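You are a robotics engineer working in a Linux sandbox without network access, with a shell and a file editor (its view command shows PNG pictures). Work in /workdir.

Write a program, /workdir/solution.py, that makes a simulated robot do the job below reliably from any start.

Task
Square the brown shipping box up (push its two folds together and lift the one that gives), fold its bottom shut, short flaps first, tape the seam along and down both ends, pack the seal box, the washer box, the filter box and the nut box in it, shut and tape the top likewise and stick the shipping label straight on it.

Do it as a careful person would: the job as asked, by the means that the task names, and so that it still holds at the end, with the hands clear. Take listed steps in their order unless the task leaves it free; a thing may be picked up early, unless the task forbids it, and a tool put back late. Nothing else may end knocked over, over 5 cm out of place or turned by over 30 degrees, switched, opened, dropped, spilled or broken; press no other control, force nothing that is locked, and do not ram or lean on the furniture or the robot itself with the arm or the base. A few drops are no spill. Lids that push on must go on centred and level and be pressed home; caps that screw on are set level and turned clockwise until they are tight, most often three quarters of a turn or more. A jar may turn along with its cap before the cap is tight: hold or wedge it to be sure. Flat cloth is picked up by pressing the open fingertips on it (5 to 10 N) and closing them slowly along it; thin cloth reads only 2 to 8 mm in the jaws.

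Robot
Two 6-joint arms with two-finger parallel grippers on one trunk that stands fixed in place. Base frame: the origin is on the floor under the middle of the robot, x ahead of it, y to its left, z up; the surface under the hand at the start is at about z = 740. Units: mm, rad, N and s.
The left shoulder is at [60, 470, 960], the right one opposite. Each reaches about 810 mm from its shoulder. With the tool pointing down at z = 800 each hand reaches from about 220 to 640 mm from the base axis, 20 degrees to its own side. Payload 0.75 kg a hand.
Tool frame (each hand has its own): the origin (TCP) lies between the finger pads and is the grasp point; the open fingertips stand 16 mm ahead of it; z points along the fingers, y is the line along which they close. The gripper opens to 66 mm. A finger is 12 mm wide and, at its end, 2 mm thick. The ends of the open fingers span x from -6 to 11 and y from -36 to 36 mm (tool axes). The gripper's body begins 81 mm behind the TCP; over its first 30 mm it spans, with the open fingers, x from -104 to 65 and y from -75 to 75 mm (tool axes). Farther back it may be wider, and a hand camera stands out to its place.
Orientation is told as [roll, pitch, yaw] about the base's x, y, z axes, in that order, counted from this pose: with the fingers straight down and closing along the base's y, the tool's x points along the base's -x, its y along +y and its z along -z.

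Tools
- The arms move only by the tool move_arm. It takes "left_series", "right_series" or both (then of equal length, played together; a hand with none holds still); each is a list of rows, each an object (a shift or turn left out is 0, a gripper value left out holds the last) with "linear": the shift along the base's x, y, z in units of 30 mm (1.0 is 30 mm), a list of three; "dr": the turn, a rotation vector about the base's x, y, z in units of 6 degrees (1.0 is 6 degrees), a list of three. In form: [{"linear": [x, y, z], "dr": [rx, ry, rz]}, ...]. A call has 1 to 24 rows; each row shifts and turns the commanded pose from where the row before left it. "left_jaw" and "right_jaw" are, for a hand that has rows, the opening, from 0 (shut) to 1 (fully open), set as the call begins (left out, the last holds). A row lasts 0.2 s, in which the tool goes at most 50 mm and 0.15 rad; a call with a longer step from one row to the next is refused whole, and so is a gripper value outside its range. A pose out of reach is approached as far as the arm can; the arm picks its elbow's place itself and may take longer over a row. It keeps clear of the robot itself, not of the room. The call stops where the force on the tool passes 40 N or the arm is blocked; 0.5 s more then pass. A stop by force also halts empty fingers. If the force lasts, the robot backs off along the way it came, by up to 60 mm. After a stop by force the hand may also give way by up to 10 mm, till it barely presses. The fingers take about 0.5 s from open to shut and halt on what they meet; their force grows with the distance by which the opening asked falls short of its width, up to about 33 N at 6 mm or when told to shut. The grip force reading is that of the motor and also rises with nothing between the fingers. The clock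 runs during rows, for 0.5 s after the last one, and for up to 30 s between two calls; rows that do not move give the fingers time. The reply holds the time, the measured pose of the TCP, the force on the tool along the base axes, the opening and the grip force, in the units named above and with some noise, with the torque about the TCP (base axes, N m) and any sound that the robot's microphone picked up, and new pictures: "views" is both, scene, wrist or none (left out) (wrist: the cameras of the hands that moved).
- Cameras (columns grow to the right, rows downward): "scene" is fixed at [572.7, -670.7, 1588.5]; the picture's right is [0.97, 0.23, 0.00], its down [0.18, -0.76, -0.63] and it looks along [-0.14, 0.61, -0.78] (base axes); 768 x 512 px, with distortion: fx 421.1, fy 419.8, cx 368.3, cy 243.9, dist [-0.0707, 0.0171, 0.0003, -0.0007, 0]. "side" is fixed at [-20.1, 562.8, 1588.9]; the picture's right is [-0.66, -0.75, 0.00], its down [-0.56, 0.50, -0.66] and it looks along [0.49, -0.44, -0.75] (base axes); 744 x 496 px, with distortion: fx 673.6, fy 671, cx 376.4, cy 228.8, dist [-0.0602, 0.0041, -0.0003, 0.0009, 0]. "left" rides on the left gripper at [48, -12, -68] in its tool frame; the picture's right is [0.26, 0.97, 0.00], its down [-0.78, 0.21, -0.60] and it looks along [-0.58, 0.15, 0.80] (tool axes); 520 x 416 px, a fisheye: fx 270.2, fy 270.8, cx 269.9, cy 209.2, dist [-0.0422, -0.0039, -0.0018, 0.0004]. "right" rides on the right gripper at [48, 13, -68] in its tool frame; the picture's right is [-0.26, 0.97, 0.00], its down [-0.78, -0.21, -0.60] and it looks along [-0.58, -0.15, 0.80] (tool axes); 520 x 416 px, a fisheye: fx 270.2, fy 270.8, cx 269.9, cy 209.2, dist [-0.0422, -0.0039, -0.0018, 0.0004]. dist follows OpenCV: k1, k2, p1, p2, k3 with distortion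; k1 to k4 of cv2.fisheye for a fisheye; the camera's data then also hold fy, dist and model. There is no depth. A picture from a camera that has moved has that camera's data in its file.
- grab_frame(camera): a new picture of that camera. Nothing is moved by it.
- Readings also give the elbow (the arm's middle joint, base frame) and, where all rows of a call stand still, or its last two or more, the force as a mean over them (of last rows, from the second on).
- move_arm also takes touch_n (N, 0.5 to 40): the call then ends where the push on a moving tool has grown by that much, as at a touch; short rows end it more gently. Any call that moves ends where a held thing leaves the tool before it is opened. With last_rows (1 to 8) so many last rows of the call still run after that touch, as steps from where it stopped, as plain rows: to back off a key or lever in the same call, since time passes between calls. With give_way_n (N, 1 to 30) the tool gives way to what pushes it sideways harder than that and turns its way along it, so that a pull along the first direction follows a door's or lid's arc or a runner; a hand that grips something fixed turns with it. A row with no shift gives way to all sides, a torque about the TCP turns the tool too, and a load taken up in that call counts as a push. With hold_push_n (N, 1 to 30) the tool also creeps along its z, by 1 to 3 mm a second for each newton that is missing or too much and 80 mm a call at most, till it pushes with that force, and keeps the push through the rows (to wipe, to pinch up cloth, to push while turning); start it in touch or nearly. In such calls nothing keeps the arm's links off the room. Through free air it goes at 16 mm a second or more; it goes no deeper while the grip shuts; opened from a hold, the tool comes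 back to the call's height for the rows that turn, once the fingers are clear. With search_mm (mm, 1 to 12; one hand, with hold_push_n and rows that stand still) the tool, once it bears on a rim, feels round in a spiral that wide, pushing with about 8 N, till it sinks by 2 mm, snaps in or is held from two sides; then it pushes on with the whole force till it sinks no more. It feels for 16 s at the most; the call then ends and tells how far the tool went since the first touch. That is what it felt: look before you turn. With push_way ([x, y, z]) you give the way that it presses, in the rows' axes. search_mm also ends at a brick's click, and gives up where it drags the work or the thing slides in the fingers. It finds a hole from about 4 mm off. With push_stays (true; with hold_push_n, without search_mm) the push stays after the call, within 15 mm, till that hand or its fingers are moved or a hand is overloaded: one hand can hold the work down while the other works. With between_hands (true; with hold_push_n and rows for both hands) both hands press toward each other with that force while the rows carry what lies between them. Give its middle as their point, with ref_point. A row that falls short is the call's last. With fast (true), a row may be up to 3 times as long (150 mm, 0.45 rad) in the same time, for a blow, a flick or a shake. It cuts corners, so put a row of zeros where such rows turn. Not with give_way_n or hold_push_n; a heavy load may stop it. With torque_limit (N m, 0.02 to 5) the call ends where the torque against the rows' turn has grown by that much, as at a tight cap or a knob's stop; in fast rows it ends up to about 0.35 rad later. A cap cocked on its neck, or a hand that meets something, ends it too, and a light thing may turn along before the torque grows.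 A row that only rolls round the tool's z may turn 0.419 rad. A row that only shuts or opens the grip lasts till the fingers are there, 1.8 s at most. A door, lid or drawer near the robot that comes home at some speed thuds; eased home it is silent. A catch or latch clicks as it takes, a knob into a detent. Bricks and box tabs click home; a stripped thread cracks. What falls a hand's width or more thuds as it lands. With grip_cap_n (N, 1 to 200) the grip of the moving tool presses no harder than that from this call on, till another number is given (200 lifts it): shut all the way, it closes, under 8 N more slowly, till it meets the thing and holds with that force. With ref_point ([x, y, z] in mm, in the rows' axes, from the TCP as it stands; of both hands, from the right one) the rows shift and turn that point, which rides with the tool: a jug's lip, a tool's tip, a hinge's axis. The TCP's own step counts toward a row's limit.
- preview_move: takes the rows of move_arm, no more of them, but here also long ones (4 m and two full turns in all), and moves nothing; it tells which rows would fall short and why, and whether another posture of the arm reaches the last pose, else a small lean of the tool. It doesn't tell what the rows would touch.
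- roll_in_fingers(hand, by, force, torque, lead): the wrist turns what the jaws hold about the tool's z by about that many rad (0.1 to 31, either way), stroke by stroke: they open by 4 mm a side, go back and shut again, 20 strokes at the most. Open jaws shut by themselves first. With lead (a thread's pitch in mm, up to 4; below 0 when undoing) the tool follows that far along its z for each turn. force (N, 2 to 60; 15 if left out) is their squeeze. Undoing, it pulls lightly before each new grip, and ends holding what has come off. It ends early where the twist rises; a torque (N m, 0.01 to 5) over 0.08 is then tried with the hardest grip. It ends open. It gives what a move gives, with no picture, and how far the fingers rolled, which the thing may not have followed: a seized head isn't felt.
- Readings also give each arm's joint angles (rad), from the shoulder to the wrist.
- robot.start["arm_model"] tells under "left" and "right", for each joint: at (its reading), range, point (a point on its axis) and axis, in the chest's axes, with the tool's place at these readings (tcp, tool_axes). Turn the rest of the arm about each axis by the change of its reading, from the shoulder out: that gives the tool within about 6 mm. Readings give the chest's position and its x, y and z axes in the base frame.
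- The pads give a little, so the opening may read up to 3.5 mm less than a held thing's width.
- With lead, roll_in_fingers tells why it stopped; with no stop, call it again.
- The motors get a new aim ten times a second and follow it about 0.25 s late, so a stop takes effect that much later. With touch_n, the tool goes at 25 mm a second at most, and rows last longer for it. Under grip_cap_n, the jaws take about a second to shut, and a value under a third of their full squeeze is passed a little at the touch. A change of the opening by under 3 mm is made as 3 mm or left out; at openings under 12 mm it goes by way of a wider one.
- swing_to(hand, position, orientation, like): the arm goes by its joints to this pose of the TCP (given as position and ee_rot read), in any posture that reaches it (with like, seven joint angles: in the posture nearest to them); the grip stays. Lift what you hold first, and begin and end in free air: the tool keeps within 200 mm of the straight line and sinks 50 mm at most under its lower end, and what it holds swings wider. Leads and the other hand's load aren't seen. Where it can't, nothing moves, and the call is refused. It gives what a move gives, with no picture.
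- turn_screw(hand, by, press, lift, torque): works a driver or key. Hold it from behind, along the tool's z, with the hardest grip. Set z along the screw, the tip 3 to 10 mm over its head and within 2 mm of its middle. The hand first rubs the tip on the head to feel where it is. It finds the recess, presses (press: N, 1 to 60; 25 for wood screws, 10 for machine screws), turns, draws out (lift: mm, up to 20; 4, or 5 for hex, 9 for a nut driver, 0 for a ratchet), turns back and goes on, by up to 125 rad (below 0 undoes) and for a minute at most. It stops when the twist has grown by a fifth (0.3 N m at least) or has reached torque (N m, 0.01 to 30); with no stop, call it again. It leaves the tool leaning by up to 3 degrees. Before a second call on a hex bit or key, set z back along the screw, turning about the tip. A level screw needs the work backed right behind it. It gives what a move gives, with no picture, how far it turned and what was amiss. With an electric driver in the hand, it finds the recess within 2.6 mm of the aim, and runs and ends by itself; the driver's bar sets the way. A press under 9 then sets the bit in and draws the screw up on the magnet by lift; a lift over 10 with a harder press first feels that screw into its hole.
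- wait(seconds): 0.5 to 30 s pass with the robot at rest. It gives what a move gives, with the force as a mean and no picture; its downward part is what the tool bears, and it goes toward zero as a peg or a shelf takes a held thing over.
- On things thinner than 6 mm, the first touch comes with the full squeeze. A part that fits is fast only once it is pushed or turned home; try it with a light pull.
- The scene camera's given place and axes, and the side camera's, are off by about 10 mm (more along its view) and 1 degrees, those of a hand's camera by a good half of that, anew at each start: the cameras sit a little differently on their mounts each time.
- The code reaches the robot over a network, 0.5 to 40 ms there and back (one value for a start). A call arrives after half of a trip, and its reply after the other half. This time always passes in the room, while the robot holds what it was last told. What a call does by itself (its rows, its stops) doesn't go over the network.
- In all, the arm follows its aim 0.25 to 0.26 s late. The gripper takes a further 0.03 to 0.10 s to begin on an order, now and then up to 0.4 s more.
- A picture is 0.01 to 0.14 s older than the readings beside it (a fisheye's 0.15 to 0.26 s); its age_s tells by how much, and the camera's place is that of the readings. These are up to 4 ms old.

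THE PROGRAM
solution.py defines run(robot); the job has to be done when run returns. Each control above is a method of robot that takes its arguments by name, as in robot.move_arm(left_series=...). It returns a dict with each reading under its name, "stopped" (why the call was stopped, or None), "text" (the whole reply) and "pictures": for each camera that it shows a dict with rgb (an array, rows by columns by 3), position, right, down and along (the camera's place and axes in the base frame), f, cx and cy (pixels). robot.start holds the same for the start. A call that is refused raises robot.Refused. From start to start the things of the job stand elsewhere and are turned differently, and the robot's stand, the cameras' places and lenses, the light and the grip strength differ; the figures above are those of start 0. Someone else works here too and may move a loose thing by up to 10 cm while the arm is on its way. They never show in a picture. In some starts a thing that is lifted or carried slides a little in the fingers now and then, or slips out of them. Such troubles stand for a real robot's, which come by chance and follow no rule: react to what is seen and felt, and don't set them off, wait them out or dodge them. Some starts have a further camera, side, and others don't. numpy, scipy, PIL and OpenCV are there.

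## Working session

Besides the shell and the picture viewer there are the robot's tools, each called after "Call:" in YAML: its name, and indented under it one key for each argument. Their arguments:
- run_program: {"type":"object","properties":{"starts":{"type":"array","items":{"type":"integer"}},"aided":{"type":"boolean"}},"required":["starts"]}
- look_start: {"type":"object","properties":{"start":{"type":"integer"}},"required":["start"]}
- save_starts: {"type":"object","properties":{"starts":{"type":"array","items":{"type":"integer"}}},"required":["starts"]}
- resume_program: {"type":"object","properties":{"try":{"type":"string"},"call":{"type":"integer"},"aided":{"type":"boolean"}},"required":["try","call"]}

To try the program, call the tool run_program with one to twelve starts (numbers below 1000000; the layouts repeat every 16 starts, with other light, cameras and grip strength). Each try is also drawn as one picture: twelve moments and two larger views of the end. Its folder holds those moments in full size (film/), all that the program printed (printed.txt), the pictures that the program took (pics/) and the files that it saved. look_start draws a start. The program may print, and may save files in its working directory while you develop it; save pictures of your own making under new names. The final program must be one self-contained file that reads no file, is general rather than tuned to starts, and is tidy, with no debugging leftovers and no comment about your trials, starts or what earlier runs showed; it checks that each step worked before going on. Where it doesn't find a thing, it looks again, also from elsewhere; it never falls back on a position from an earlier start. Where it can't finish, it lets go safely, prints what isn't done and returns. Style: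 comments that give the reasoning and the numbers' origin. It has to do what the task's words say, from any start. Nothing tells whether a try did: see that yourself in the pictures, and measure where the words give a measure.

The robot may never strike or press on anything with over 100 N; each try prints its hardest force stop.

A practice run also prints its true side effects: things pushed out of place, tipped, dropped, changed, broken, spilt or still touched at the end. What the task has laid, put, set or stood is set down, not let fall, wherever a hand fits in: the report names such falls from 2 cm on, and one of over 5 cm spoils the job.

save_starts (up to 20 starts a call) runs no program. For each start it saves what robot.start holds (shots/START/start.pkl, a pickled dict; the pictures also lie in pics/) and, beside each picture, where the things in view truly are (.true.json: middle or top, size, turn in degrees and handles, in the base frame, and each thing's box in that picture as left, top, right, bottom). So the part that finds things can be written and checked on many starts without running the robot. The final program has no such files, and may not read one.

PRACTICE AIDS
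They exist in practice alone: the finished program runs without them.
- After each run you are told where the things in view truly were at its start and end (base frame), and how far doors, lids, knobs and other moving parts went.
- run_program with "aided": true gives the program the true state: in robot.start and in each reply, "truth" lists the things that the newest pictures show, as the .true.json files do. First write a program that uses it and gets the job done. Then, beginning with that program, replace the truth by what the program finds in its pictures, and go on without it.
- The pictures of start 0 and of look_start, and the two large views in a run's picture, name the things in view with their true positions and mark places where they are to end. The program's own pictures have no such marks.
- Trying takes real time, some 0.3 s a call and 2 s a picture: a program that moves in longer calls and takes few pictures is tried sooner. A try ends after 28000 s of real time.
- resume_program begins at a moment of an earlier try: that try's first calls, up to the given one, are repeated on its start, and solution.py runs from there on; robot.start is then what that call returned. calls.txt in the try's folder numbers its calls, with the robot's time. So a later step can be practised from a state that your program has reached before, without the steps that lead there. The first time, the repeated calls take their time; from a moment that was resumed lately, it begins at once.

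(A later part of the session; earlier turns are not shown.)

View /workdir/tmp/v.png

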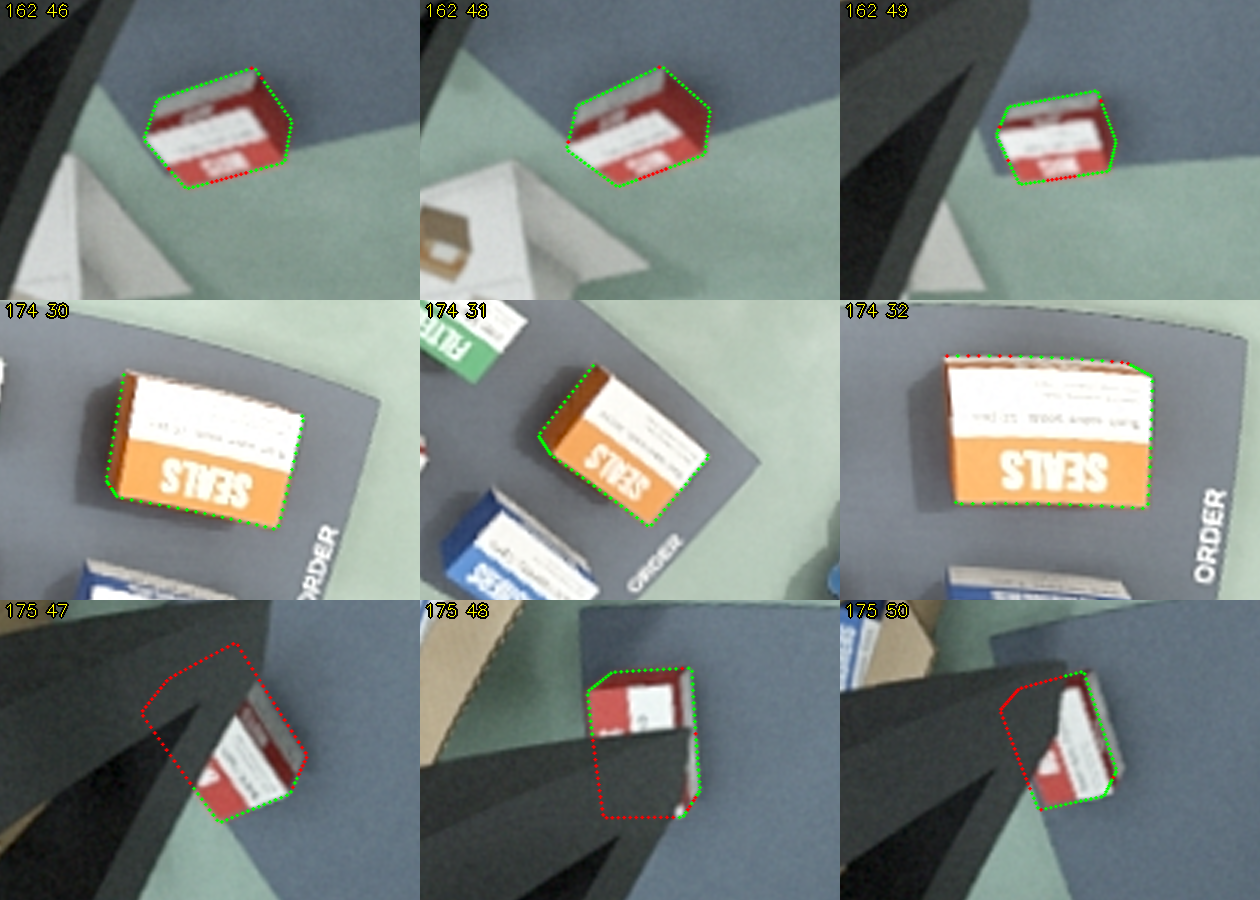

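```bash
cd /workdir && sed -n '/=== tape1/,$p' runs/097_start167/log.txt | cut -c1-420; echo; sed -n '/=== tape2/,/=== stick/p' runs/097_start172/log.txt | cut -c1-420; echo;  sed -n '/=== tape2/,/=== stick/p' runs/097_start163/log.txt | cut -c1-420
```

```text
=== tape1 t300 n208
held l e[2 -8 29] F[-4 2 25] r e[2 5 5] F[-3 -2 -2] [327 -83 866] y-35.0 t90 c88 bb=90 fb=90 lb=90 rb=90 ft=3
  see#20 the box q0.89 n156 [3 -2 -0 1 0 -0 93 80 85 86 86] | [327 -84 866] y-35.0 t90 c87 bb=90 fb=90 lb=90 rb=90 ft=4
   top [381.5 -26.9 917.4] -35.8
  see#21 the tape gun q0.74 n61 [1 2 -0 0 0 0] | 
  see#22 the tape gun q0.65 n44 [-0 2 0 0 0 -0] | [415 -237 775] y2.0 t0
  see#23 the grip q0.49 n46 [5 -0 -2 0 14 0] | 
   seen grip [-195.1 33.6 -1.8] delta 38.0 twist -0.6
   grip p [-196.8 40.5 -0.8] delta 37.7 twist 0.8 w 21.6
   SHORT ('roll', 104) ['right hand out of reach, approached as f:row 7 (row 7: the arm is stretched; short by 7.0 mm and 0.01']
   SHORT ('roll', 104) ['right hand out of reach, approached as f:row 2 (row 2: the arm is stretched; short by 5.0 mm and 0.01']
   SHORT ('roll', 104) ['right hand out of reach, approached as f:row 3 (row 3: the arm is stretched; short by 8.0 mm and 0.01']
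   SHORT ('roll', 104) ['right hand out of reach, approached as f:row 1 (row 1: the arm is stretched; short by 7.0 mm and 0.01']
   track [125 10 -63][127 7 -64][125 7 -43][126 8 -18][118 12 7][116 11 8][125 9 -0][122 -0 3][25 2 11][-27 -9 11][-71 -13 11][-103 -15 11][-132 -21 -2][-132 -21 -5][-125 -29 -27][-125 -28 -35][-126 -28 -73][-127 -25 -87][-161 -23 -79][-178 -17 -38][-176 -19 -1][-177 -21 -3] dl 38 w22.5
  see#24 the grip q0.31 n12 [5 -0 0 -0 5 -1] | 
  see#25 the tape gun q0.73 n62 [10 -7 -0 0 0 -0] | [426 -241 775] y1.0 t0
  see#26 the box q0.86 n242 [-2 10 0 -0 0 3 93 81 75 65 85] | [338 -77 866] y-33.0 t90 c87 bb=90 fb=90 lb=90 rb=90
   top [385.9 -18.1 917.8] -33.3
tape ########### ----- #####
held l e[2 -4 28] F[-4 5 25] r e[5 2 -2] F[-8 -4 -1] [338 -81 866] y-33.0 t90 c87 bb=90 fb=90 lb=90 rb=90 ft=2
  see#28 the box q0.90 n129 [5 -2 -0 1 0 0 93 80 87 56 77] | [337 -81 866] y-33.0 t90 c87 bb=90 fb=90 lb=90 rb=90 ft=3
   top [388.5 -22.8 917.4] -33.0
  see#29 the tape gun q0.76 n64 [0 -0 -0 0 0 0] | 
  see#30 the tape gun q0.62 n43 [0 2 0 0 0 -0] | [426 -241 775] y1.0 t0
   HEARD stopped in row 5 (right hand): the held thing left the tool; the commanded pose is now the measured one
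   STOP ('grasp_gun', 64) stopped in row 5 (right hand): the held thing left the tool; the comma {'right': '[47 12 137 -87 24 -58]'}
  see#31 the tape gun q0.76 n65 [-15 -16 0 0 0 1] | 
  see#32 the tape gun q0.64 n44 [1 2 0 0 0 -0] | [412 -256 775] y2.0 t0
  see#33 the grip q0.51 n52 [1 -0 -1 1 10 1] | 
   seen grip [-191.4 33.8 -1.8] delta 41.6 twist -1.2
   grip p [-191.5 40.4 0.9] delta 40.1 twist -0.2 w 21.6
  see#34 the tape gun q0.00 n0 [0 0 0 0 0 0] | [252 -89 839] y-26.0 t83
  see#35 the tape gun q0.33 n27 [-155 223 0 0 0 -38] | 
  see#36 the tape gun q0.00 n0 [0 0 0 0 0 0] | 
  see#37 the tape gun q0.18 n17 [-209 284 0 0 0 -29] | [252 -89 839] y-26.0 t83
TROUBLE the tape gun was not found

=== tape2 t810 n582
held l e[6 -6 27] F[-2 1 23] r e[1 3 6] F[1 1 -2] [336 -102 792] y147.0 t90 c90 bb=90 fb=90 rb=90 bt=90 ft=90 lt=90 rt=90
  see#55 the box q0.92 n149 [0 -0 0 0 0 0 90 82 83 92 86] | [336 -102 792] y147.0 t90 c90 bb=90 fb=90 rb=90 bt=90 ft=90 lt=90 rt=90
   top [380.4 -41.3 844.1] -33.4
  see#56 the tape gun q0.75 n62 [1 0 0 0 0 0] | 
  see#57 the tape gun q0.72 n49 [-0 0 0 0 0 -1] | [409 -266 775] y1.0 t0
  see#58 the grip q0.55 n56 [2 0 -5 0 12 0] | 
   seen grip [-192.7 33.5 1.5] delta 40.4 twist -0.4
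   grip p [-193.9 38.1 1.1] delta 37.8 twist 0.6 w 21.6
   track [125 2 -64][125 2 -64][127 -0 -45]S[126 1 -26][125 2 1][117 3 7][118 5 5][77 3 11][30 1 10][-27 -7 10][-74 -9 10][-103 -7 12][-138 -13 3][-136 -11 -9][-125 -13 -22][-126 -15 -32][-126 -17 -64][-125 -17 -79][-160 -15 -74][-163 5 -37][-167 9 16][-170 10 60] dl 38 w22.7
  see#59 the grip q0.58 n28 [4 0 3 0 1 -1] | 
  see#60 the tape gun q0.78 n66 [-4 -4 0 0 0 2] | [407 -270 775] y3.0 t0
  see#61 the box q0.88 n239 [-5 4 0 0 0 1 90 82 82 83 84] | [335 -96 792] y148.0 t90 c90 rb=90 bt=90 ft=90 lt=90 rt=90
   top [378.6 -35.6 844.2] -32.8
tape ########### ----- #####
held l e[4 -4 26] F[-4 7 24] r e[6 2 -4] F[-6 -3 0] [336 -98 792] y148.0 t90 c90 bb=90 fb=90 rb=90 bt=90 ft=90 lt=90 rt=90
  see#63 the box q0.89 n125 [1 -0 0 -0 0 0 91 83 84 62 81] | [336 -98 792] y148.0 t90 c90 bb=90 fb=90 rb=90 bt=90 ft=90 lt=90 rt=90
   top [379.6 -36.7 844.3] -32.6
  see#64 the tape gun q0.72 n61 [0 0 -0 0 0 0] | 
  see#65 the tape gun q0.69 n44 [1 0 0 0 0 -1] | [407 -270 775] y3.0 t0
  see#66 the grip q0.51 n48 [9 0 -3 0 13 -0] | 
   seen grip [-199.5 33.4 -1.6] delta 39.2 twist -0.1
   grip p [-201.7 38.2 0.8] delta 37.7 twist 0.5 w 21.6
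   track [125 3 -61][125 1 -61][125 -3 -41]S[128 1 -22][116 4 6][109 3 11][100 9 11][54 5 12][6 4 12][-31 5 11][-76 2 11][-110 1 11][-141 0 4][-140 1 -7][-127 -0 -18][-127 6 -28][-127 2 -58]S[-127 -1 -75][-159 1 -68][-170 5 -33][-173 8 18]S[-176 13 64] dl 37 w23.0
  see#67 the grip q0.42 n17 [4 -0 1 -0 0 -1] | 
   SHORT ('return_gun', 131) ["right hand out of reach, approached as f:row 1 (row 1: the arm would meet the robot's body; short by "]
   SHORT ('return_gun', 131) ["right hand out of reach, approached as f:row 1 (row 1: the arm would meet the robot's body; short by "]
   SHORT ('return_gun', 131) ["right hand out of reach, approached as f:row 1 (row 1: the arm would meet the robot's body; short by "]
   SHORT ('return_gun', 132) ["right hand out of reach, approached as f:row 1 (row 1: the arm would meet the robot's body; short by "]
   SHORT ('return_gun', 132) ["right hand out of reach, approached as f:row 1 (row 1: the arm would meet the robot's body; short by "]
   SHORT ('return_gun', 132) ["right hand out of reach, approached as f:row 1 (row 1: the arm would meet the robot's body; short by "]
   SHORT ('return_gun', 132) ["right hand out of reach, approached as f:row 1 (row 1: the arm would meet the robot's body; short by "]
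   SNAG reach return_gun 132
  see#68 the grip q0.22 n12 [2 0 -2 -0 -5 -1] | 
  see#69 the tape gun q0.78 n57 [12 -1 -0 0 0 0] | [420 -270 775] y3.0 t0
  see#70 the box q0.86 n220 [-2 3 0 -0 -0 1 90 82 83 64 85] | [337 -96 792] y149.0 t90 c90 rb=90 bt=90 ft=90 lt=90 rt=90
   top [379.5 -33.2 844.3] -31.8
tape ########### ##### #####
=== stick_label t1072 n764

=== tape2 t888 n638
held l e[6 -7 28] F[-2 3 20] r e[4 0 4] F[0 2 -2] [359 -113 792] y151.0 t90 c88 bb=90 fb=90 lb=90 bt=90 ft=90 lt=92 rt=90
  see#62 the box q0.91 n139 [1 0 -0 0 -0 0 88 85 87 87 86] | [359 -114 792] y151.0 t90 c88 bb=90 fb=90 lb=90 bt=90 ft=90 lt=92 rt=90
   top [395.3 -52.2 844.4] -29.7
  see#63 the tape gun q0.72 n56 [0 0 -0 0 0 0] | 
  see#64 the tape gun q0.67 n44 [-2 -1 0 0 0 -0] | [454 -317 775] y-5.0 t0
  see#65 the grip q0.54 n52 [5 0 -1 0 13 1] | 
   seen grip [-195.1 33.5 -3.2] delta 39.0 twist -0.4
   grip p [-196.2 37.8 3.2] delta 37.9 twist 0.1 w 21.8
   track [128 -10 -63][126 -10 -62][125 -14 -44]S[126 -11 -24][119 -8 5][117 -7 8][119 -8 4][70 1 11][26 -4 11][-25 -3 11][-73 -1 10][-106 -1 11][-139 0 2][-141 2 -9][-125 0 -20][-125 2 -30][-125 -0 -60]S[-126 -1 -77][-161 1 -79][-171 9 -35][-170 16 16]S[-173 18 62] dl 38 w22.7
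  see#66 the grip q0.50 n20 [4 -0 1 -1 1 -1] | 
  see#67 the tape gun q0.77 n61 [2 0 0 0 0 0] | [455 -317 775] y-5.0 t0
  see#68 the box q0.88 n220 [-5 4 0 -0 -0 0 88 80 82 66 83] | [358 -109 792] y152.0 t90 c88 fb=90 bt=90 ft=90 lt=92 rt=90
   top [393.3 -46.4 844.5] -29.5
tape ########### ##### #####
=== stick_label t1012 n719
```

View /workdir/runs/097_start167/film.png

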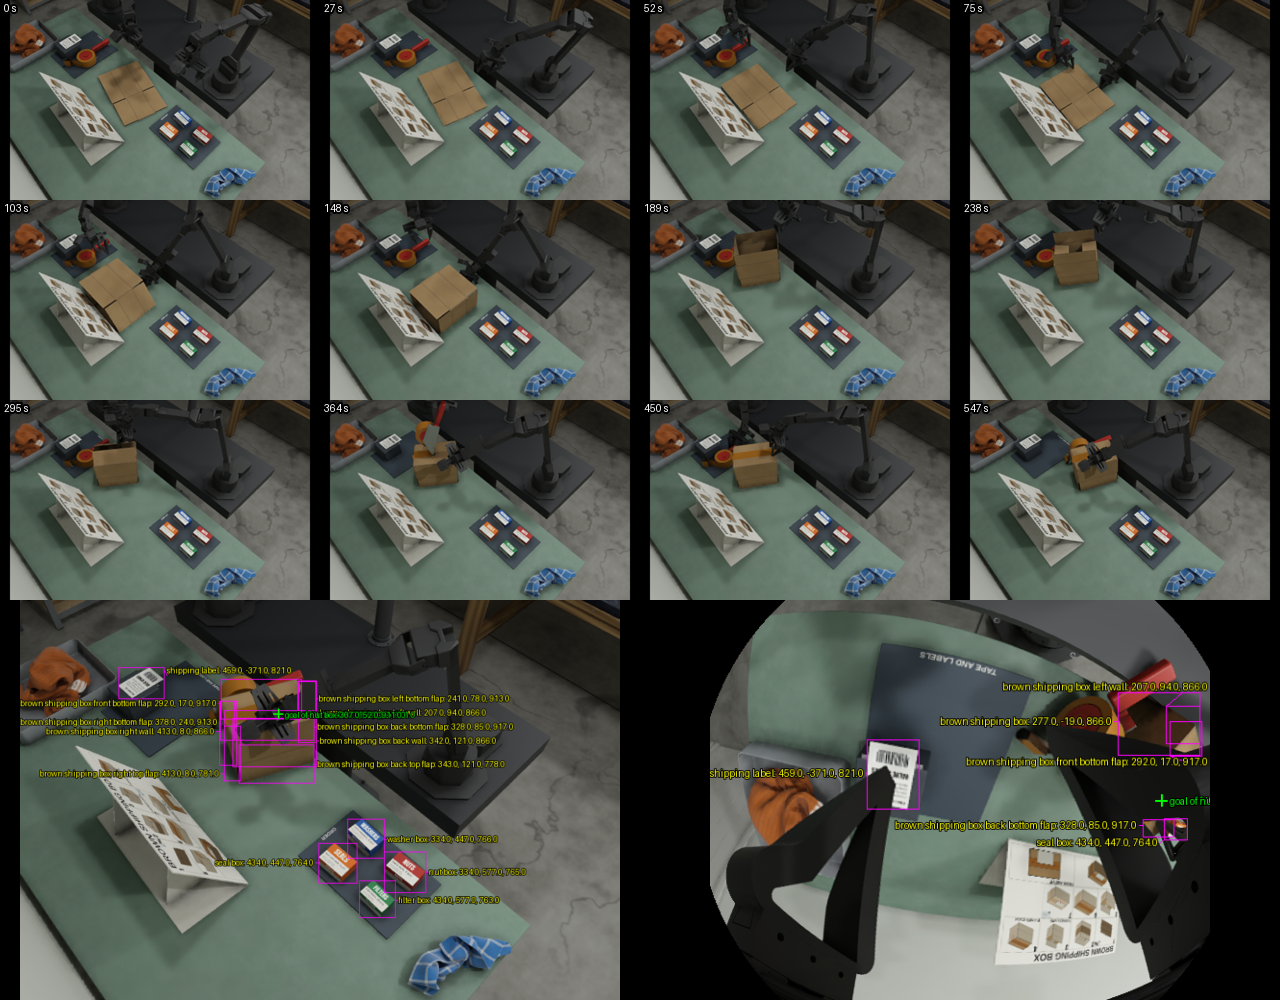

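```bash
cd /workdir; ls; wc -l src/*; cat build; cat solution.py
```

```text
__pycache__
brief
build
built.py
ck
dev.py
dev2.py
exp1.py
exp2.py
exp3.py
exp4.py
exp5.py
last
old
pics
py
runs
shots
show.py
show4.py
solution.py
src
stack.py
start0
states
tmp
tools.py
      0 src/__pycache__
     55 src/boxwork.py
    183 src/closing.py
    154 src/geo.py
     41 src/goods.py
      7 src/head.txt
    127 src/labelling.py
     37 src/main.py
    202 src/motion.py
    124 src/packing.py
    171 src/seeing.py
     79 src/shapes.py
    247 src/squaring.py
    210 src/taping.py
    133 src/turning.py
    261 src/vision.py
   2031 total
#!/usr/bin/env python3
"""joins src/*.py into one file without the practice logging"""
import re,sys
order='geo vision shapes motion boxwork seeing squaring closing taping turning goods packing labelling main'.split()
head=open('/workdir/src/head.txt').read(); parts=[]
for m in order:
    L=[l for l in open('/workdir/src/%s.py'%m).read().split('\n') if not re.match(r'(from|import) ',l)
       and not re.search(r'rig\.(note|seen|gunlog|griplog|packed)\(|# dev$',l)]
    parts.append('\n'.join(L).strip('\n'))
out=sys.argv[1] if len(sys.argv)>1 else '/workdir/built.py'
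open(out,'w').write(head+'\n\n'+'\n\n\n'.join(parts)+'\n'); compile(open(out).read(),out,'exec'); print(out,len(open(out).readlines()),'lines')
import sys
sys.path.insert(0,'/workdir')
from dev2 import *
def run(robot):
    drive(robot)wc: src/__pycache__: Is a directory
```

```bash
cd /workdir; cat src/seeing.py; cat src/goods.py
```

```text
from scipy.optimize import least_squares
from boxwork import *


def within_reach(hand, pose, spare=20.0):
    short = max(0, spare - joints_for(hand, pose)[1])
    return pose.shifted(short * unit(SHOULDER[hand] - pose @ vec(0, 0, -HAND)))


def vantage(hand, target, distance, azimuth, dip, roll=0.0):
    """The hand placed so that its camera has the target in the upper half of the picture, clear of the fingers."""
    R = hand_axes(azimuth, dip, roll)
    ray = R @ MOUNT[hand].R @ unit([0, -0.22, 1])
    return within_reach(hand, Pose(np.asarray(target, float) - distance * ray - R @ MOUNT[hand].p, R))


OPEN = {'left': 66, 'right': 66}
# Azimuth, dip and roll of the looks at the flat box that tell most about the joints' zero points.
CALIBRATION_LOOKS = {'left': ((-60, 55, -90), (-80, 55, 0), (-100, 65, 0), (-20, 55, 90)),
                     'right': ((20, 55, -90), (100, 65, 0), (80, 55, 45), (80, 55, 135))}
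FLAT = 2.0
# Logarithms of red and of blue over green of brown board; what a camera shows beyond that is its colour cast.
CARDBOARD = vec(0.2, -0.36)


def lying_frame(values):
    return Pose(values[:3], turn(Z, values[3]))


def flat_middle(values):
    return lying_frame(values) @ vec(0, -INNER_W, 8)


def sight(rig, hands, target, examine, what, distance=370, dip=72):
    """Looks at the target from up to four places, until `examine` finds the thing in the pictures."""
    for swing, farther, steeper in ((18, 0, 0), (-8, 70, 8), (30, -20, -8), (5, 140, 14)):
        with suppress(Snag):
            rig.travel(**{h: vantage(h, target, distance + farther, azimuth_of(target - SHOULDER[h]) - SIDE[h] * swing,
                                     min(dip + steeper, 88)) for h in hands}, jaws={h: 66 for h in hands})
        views = rig.look(*hands)
        fit = examine(views)
        rig.seen(what, views, fit)
        if fit.quality > 0.7:
            return fit
    raise Trouble(what + ' was not found')


def find_flat_box(rig):
    def examine(views):
        paints = [view.cardboard() for view in views]
        start = likeliest(views, paints, lying_box, vec(450, 75, TABLE, 0, FLAT), vec(180, 260, 0, 45, 0))
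        return Fit(views, paints, lying_box, start, [50, 50, 0, 20, 0], reaches=(30, 20, 12, 6, 4, 3))

    return sight(rig, HANDS, vec(440, 0, TABLE), examine, 'the flat box', 420).x


def fit_lying_box(views, guess):
    guesses = [np.r_[guess[:4], corner] for corner in (guess[4], 88, 48, FLAT, 68, 25, 130, 110)]
    return locate(views, [view.cardboard() for view in views], lying_box, guesses, [30, 30, 0, 10, 15], [130, 130, 0, 35, 0])


def see_lying_box(rig, guess, hands=HANDS):
    return sight(rig, hands, flat_middle(guess), lambda views: fit_lying_box(views, guess), 'the lying box', 400).x


def find_table_edge(rig):
    """The x at which the table's green begins in front of the robot, with the hands over the table."""
    x, y = np.meshgrid(np.arange(120, 420, 3.0), np.arange(-220, 220, 10.0))
    points = np.stack([x, y, np.full_like(x, TABLE)], -1)
    green = np.max([sample(view.table(), view.project(points)) for view in rig.look(*HANDS)], 0)
    begins = cv2.blur(green, (5, 1)) > 0.6
    if begins.any(1).sum() < 8:
        raise Trouble('the table was not found')
    return np.percentile(x[0, begins.argmax(1)][begins.any(1)], 30)


GUN_MIDDLE = vec(-140, 50, 0)


def fit_gun(views, guess):
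    """The gun lying on its mat: the fit, and the pose of its roller."""
    for view in views:
        # The mat is as dark as the fingers, but here they hide little.
        view.known = np.ones_like(view.known)
    middle, parts = guess @ Pose(GUN_MIDDLE), [(p - GUN_MIDDLE, yaw, half) for p, yaw, half in GUN]
    fit = locate(views, [view.warm() for view in views], rigid(parts, middle), [np.zeros(6)], [30, 30, 1, 0, 0, 10],
                 [170, 200, 0, 0, 0, 50], enough=0.75)
    return fit, adjusted(middle, fit.x) @ Pose(-GUN_MIDDLE)


def see_gun(rig, guess, distance):
    fit = sight(rig, ['right'], guess @ GUN_MIDDLE, lambda views: fit_gun(views, guess)[0], 'the tape gun', distance, 78)
    return adjusted(guess @ Pose(GUN_MIDDLE), fit.x) @ Pose(-GUN_MIDDLE)


def calibrate(rig, flat):
    """The joints' zero points are off by a degree or two and the cameras by millimetres. The fingertips show how each
    camera sits, and the flat box, seen from eight sides, shows the joints' errors. Returns the box, or None if the
    looks disagree because it was moved meanwhile."""
    looks, pictures, tints = [], {h: [] for h in HANDS}, {h: [] for h in HANDS}
    for k in range(4):
        rig.travel(**{h: vantage(h, flat_middle(flat), 330, *CALIBRATION_LOOKS[h][k]) for h in HANDS}, jaws=OPEN)
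        for hand, view in zip(HANDS, rig.look(*HANDS)):
            view.slack *= 3
            fit = Fit([view], [view.cardboard()], lying_box, flat, np.zeros(5), reaches=(30, 20, 12, 6, 4, 3))
            pictures[hand].append(view)
            if fit.quality > 0.7:
                looks.append((hand, rig.pose(hand), rig.joints(hand), fit.poses[0], np.linalg.cholesky(fit.information).T))
                uv = view.project(flat_middle(flat) + 60 * CORNERS[None] * [1, 2, 0], fit.poses[0])
                tints[hand].append([np.median(sample(tint, uv)) for tint in (view.red, view.blue)])
    if min(sum(look[0] == h for look in looks) for h in HANDS) < 3:
        return None
    mounts = {}
    for hand, views in pictures.items():
        # In the mean of the pictures the fingers stay dark and everything behind them is grey.
        view = views[0].showing(np.mean([v.rgb for v in views], 0), (6.0, 0.6))
        view.pose = MOUNT[hand]
        fit = Fit([view], [ramp(view.light, 85, 55)], finger_edges(66), [0], [0], reaches=(30, 20, 12, 6, 3))
        mounts[hand] = fit.poses[0], np.linalg.cholesky(fit.information).T
    size = np.r_[np.tile(np.r_[np.radians([0.6, 0.4, 0.5, 1.5, 1.5, 2.5]), 5, 5, 5, np.radians([0.6] * 3)], 2), 30, 30, 5]

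    def unpack(u):
        p = u * size
        return {'left': p[:12], 'right': p[12:24]}, flat + [p[24], p[25], 0, p[26], 0]

    def misfit(u):
        arms, box = unpack(u)
        back, rows = lying_frame(flat) @ lying_frame(box).inv(), []
        for hand, pose, q, seen, weight in looks:
            eye = back @ nudged(hand, pose, q, arms[hand][:6]) @ corrected(mounts[hand][0], arms[hand][6:])
            rows.append(weight @ np.r_[eye.p - seen.p, rotvec(eye.R @ seen.R.T)])
        return np.concatenate(rows + [mounts[h][1] @ arms[h][6:] for h in HANDS] + [u])

    result = least_squares(misfit, np.zeros(27), loss='soft_l1', f_scale=2)
    arms, box = unpack(result.x)
    rig.note('calibration n %d chi %.2f' % (len(looks), np.sqrt(np.mean(result.fun ** 2))), *[np.degrees(arms[h][:6]) for h in HANDS])
    if np.sqrt(np.mean(result.fun ** 2)) > 2:
        return None
    for hand in HANDS:
        rig.offsets[hand] = rig.offsets[hand] + arms[hand][:6]
        rig.mount[hand] = corrected(mounts[hand][0], arms[hand][6:])
        rig.cast[hand] = np.median(tints[hand], 0) - CARDBOARD
    rig.slack = (1.5, 0.3)
    rig.anchor(*HANDS)
    return box


class Box:
    """The standing box: pose of its top's middle (x towards the right arm's end), corner angle, and the angles by
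    which the flaps above (left, right, near, far) and below are folded inward."""

    def __init__(self, top, corner, flaps, under):
        self.top, self.corner, self.flaps, self.under = top, corner, np.array(flaps, float), under
        self.left, self.right, self.near, self.far = self.flaps


def fit_box(views, box, states):
    paints, shape = [view.cardboard() for view in views], standing_box(box.top, box.under)
    guesses = [np.r_[np.zeros(6), box.corner, flaps] for flaps in states + (box.flaps,)]
    return locate(views, paints, shape, guesses, [20, 20, 1.5, 1, 1, 8, 4] + [25] * 4, [120, 120, 0, 0, 0, 35, 0] + [0] * 4)


def see_box(job, *states, hands=HANDS):
    """Measures the standing box. Its flaps stand as they did before, or about as in one of the states."""
    rig, box = job.rig, job.box
    rig.rise(box.top.p[2] + 115, *hands)
    x = sight(rig, hands, box.top.p, lambda views: fit_box(views, box, states), 'the box').x
    top = adjusted(box.top, x)
    job.box = Box(level(top.p, azimuth_of(top.R[:, 0])), x[6], x[7:], box.under)
    rig.note('   top', job.box.top.p, azimuth_of(top.R[:, 0]))
    return job.box
from turning import *

# Length, width and height (mm) of the small boxes, and the hue of the coloured half of their faces.
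ITEMS = {'seal': (75, 56, 36), 'washer': (80, 50, 40), 'filter': (70, 45, 34), 'nut': (80, 52, 38)}
HUES = {'seal': vec(0.75, -0.9), 'washer': vec(-0.8, 0.7), 'filter': vec(-0.75, -0.45), 'nut': vec(1.2, -0.15)}
# Logarithms of red, green and blue of the top's coloured half, white letters included, over those of its white half.
TINTS = {'seal': vec(0, -0.37, -0.77), 'washer': vec(-0.51, -0.33, -0.09), 'filter': vec(-0.62, -0.26, -0.48),
         'nut': vec(-0.15, -0.77, -0.8)}
ORDER_BOARD = TABLE + 6
LABEL_HALF, FEEDER = vec(57, 38, 0.2), TABLE + 81


class Sighting:
    """A thing with a level, oblong top, as one picture shows it: the middle of the top, with x along it."""

    def __init__(self, view, paint, half, score, pose, rise):
        body = rigid([((0, 0, -half[2]), 0, half)], pose)
        fit = Fit([view], [paint], body, np.zeros(6), [8, 8, rise, 0, 0, 8], reaches=(10, 6, 4, 3), spacing=4)
        self.pose, self.half = adjusted(pose, fit.x), half
        self.score, self.fit, self.found, self.x = score, fit, fit.found, np.r_[self.pose.p, azimuth_of(self.pose.R[:, 0])]
        # Print, blur and shaded sides leave about two thirds of the match and of the outline.
        self.quality = min(score / 0.6, fit.quality / 0.7, 1)


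def fit_item(view, name, centre, reach, size):
    """The item's top is half white and half coloured. Whatever the light, the two halves keep their ratio."""
    def rate(coloured, plain, around):
        error = np.log((coloured[..., :3] + 6) / (plain[..., :3] + 6)) - TINTS[name]
        alike = np.exp(-error.var(-1) / 0.1 ** 2 - error.mean(-1) ** 2 / 0.35 ** 2)
        return alike * ramp(coloured[..., 4], 0, 0.1) * plain[..., 3] * (1 - around[..., 3])

    own, white, half = view.coloured(HUES[name]), view.white(), vec(*size) / 2
    parts = lambda u, v: inside(u, v) & (v > 0), lambda u, v: inside(u, v) & (v < 0), lambda u, v: border(u, v) & (v < 0)
    score, pose = best_match(view, centre, reach, half[:2], np.dstack([view.image, white, own]), parts, rate, range(0, 360, 10))
    return Sighting(view, np.maximum(own, white), half, score, pose, 3)


def fit_label(view, centre, reach, yaws):
    white = view.white()
    score, pose = best_match(view, centre, reach, LABEL_HALF[:2], white, (inside, border), lambda on, off: on * (1 - off), yaws)
    return Sighting(view, white, LABEL_HALF, score, pose, 1)
```

```bash
cd /workdir; cat src/packing.py; cat src/main.py
```

```text
from goods import *

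FLOOR = -98.5
# Places in the box: x, y, height of the underside over the floor, azimuth and lean. They leave the ends free, where
# the short flaps have to dip in, and the nut box lies across two others.
SLOTS = {'seal': (23, -32, 0, -90, -6), 'washer': (0, 41, 0, 0, 15), 'filter': (-34, -32, 3, -90, 6), 'nut': (0, -28, 36, -90, 0)}
# The hand in the axes of an item, whose origin is the middle of its top.
ITEM_GRIP = tip_pose(vec(0, 0, -13), hand_axes(0, 76), TIP)


def slot_pose(name):
    x, y, lift, azimuth, lean = SLOTS[name]
    _, width, height = ITEMS[name]
    flat = level([x, y, FLOOR + lift + height + 2], azimuth)
    lean *= np.sign(flat.R[:, 0] @ (X + Y))
    return flat @ Pose().turned(turn(X, lean), vec(0, -np.sign(lean) * width / 2, -height))


def pick_pose(item):
    """Of the two ways round and a few leans, the grip that is most upright and well within reach."""
    def cost(pose, lean):
        q, spare = joints_for('left', pose.shifted(60 * Z))
        return abs(lean) + 2 * max(0, 15 - spare) + 3 * abs(q[5])

    options = [(item @ Pose(R=turn(Z, way) @ turn(X, lean)) @ ITEM_GRIP, lean)
               for way in (0, 180) for lean in (0, 5, -5, 10, -10, 15, -15)]
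    return min(options, key=lambda option: cost(*option))[0]


def over_flaps(pose):
    return within_reach('left', Pose([*pose.p[:2], TABLE + 235], pose.R), 5)


def find_item(rig, name):
    centre = vec(490, 380, ORDER_BOARD + ITEMS[name][2])
    return sight(rig, ['left'], centre, lambda views: fit_item(views[0], name, centre, 300, ITEMS[name]),
                 'the %s box' % name, 380, 86).pose


def holds_item(rig, name):
    return abs(rig.width('left') - ITEMS[name][1]) < 7 and rig.reply['left_grip_force'] > 5


def pick_item(rig, name):
    """Returns the hand's pose at the grip."""
    item = find_item(rig, name)
    rig.travel(left=over_flaps(pick_pose(item)))
    for _ in range(3):
        rig.reach(left=pick_pose(item).shifted(60 * Z))
        seen = fit_item(rig.look('left')[0], name, item.p, 110, ITEMS[name])
        rig.seen('the %s box' % name, None, seen)
        if seen.quality < 0.7:
            break
        moved, item = np.linalg.norm(seen.pose.p - item.p), seen.pose
        if moved < 15:
            grip = pick_pose(item)
            rig.reach(left=grip.shifted(25 * Z), within=1.5)
            rig.reach(left=grip, step=8)
            rig.move(jaws={'left': 0}, rest=4, grip_cap_n=14)
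            rig.note('holds', rig.width('left'), rig.reply['left_grip_force'])
            if holds_item(rig, name):
                return grip
            break
    raise Snag('the %s box is not in the fingers' % name)


def set_down(rig, grip):
    rig.move(left=rig.aim['left'].shifted(50 * Z), step=15)
    rig.travel(left=[over_flaps(rig.aim['left']), over_flaps(grip)])
    rig.reach(left=grip.shifted(55 * Z), step=20)
    rig.reach(left=grip, step=8, within=2)
    rig.note('in')
    rig.move(jaws={'left': rig.width('left') + 8}, rest=3)
    rig.move(left=[grip @ Pose(-25 * Z), over_flaps(grip @ Pose(-25 * Z))], step=25, grip_cap_n=200)


def move_item(job, name):
    """An item that cannot be got into its place goes back to where it was, so that it is never let fall."""
    rig, top = job.rig, job.box.top
    grip = pick_item(rig, name)
    try:
        if apart(see_box(job, hands=['right']).top, top)[0] > 12:
            raise Snag('the box has been moved')
        set_down(rig, top @ slot_pose(name) @ ITEM_GRIP)
    except Snag:
        if not holds_item(rig, name):
            raise
        set_down(rig, grip)


def in_box(views, top, name):
    """The area (mm2) of the item's colour that shows through the box's opening, at the height of the item's top."""
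    x, y = np.meshgrid(np.arange(-105, 106, 2.0), np.arange(-70, 71, 2.0))
    points = np.stack([x, y, np.full_like(x, slot_pose(name).p[2])], -1)
    areas = []
    for view in views:
        eye = top.inv() @ view.pose.p
        rim = points + (eye - points) * points[..., 2:] / (points[..., 2:] - eye[2])
        through = inside(rim[..., 0] / INNER_L, rim[..., 1] / INNER_W)
        areas.append(4 * (sample(view.coloured(HUES[name]), view.project(top @ points)) * through).sum())
    return max(areas)


def pack_item(job, name):
    rig = job.rig
    for _ in range(4):
        open_wide(job)
        try:
            move_item(job, name)
        except Snag:
            withdraw(rig, TABLE + 235)
        top = see_box(job).top
        rig.travel(left=vantage('left', top @ slot_pose(name).p, 300, -40, 92))
        area = in_box(rig.look(*HANDS), top, name)
        rig.note('area', area)
        rig.packed(top)
        if area > 400:
            return
    raise Trouble('the %s box could not be packed' % name)


def pack(job):
    for name in ITEMS:
        pack_item(job, name)
from labelling import *


class Job:
    """What is known of the things on the table."""

    def __init__(self, rig):
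        self.rig = rig
        self.lying = self.box = self.spot = None
        # Where the gun was seen last, and, while it is in use, where it belongs.
        self.gun = self.home = None


STEPS = (('find the box and the tape gun', survey), ('square the box up', square_box), ('stand it bottom up', stand_up),
         ('fold the bottom shut', fold_flaps), ('tape the bottom', tape_seam), ('turn the box over', turn_over),
         ('pack the four small boxes', pack), ('fold the top shut', fold_flaps), ('tape the top', tape_seam),
         ('stick the label on', stick_label))


def clear_hands(job):
    with suppress(Snag, Trouble, job.rig.robot.Refused):
        if job.home:
            stow_gun(job)
    with suppress(Snag, job.rig.robot.Refused):
        withdraw(job.rig, TABLE + 300)
        park(job.rig, *HANDS)


def run(robot):
    job = Job(Rig(robot))
    for k, (_, step) in enumerate(STEPS):
        try:
            step(job)
        except (Snag, Trouble, robot.Refused) as why:
            print('Stopped: %s. Not done: %s.' % (why, '; '.join(words for words, _ in STEPS[k:])))
            break
    clear_hands(job)
```

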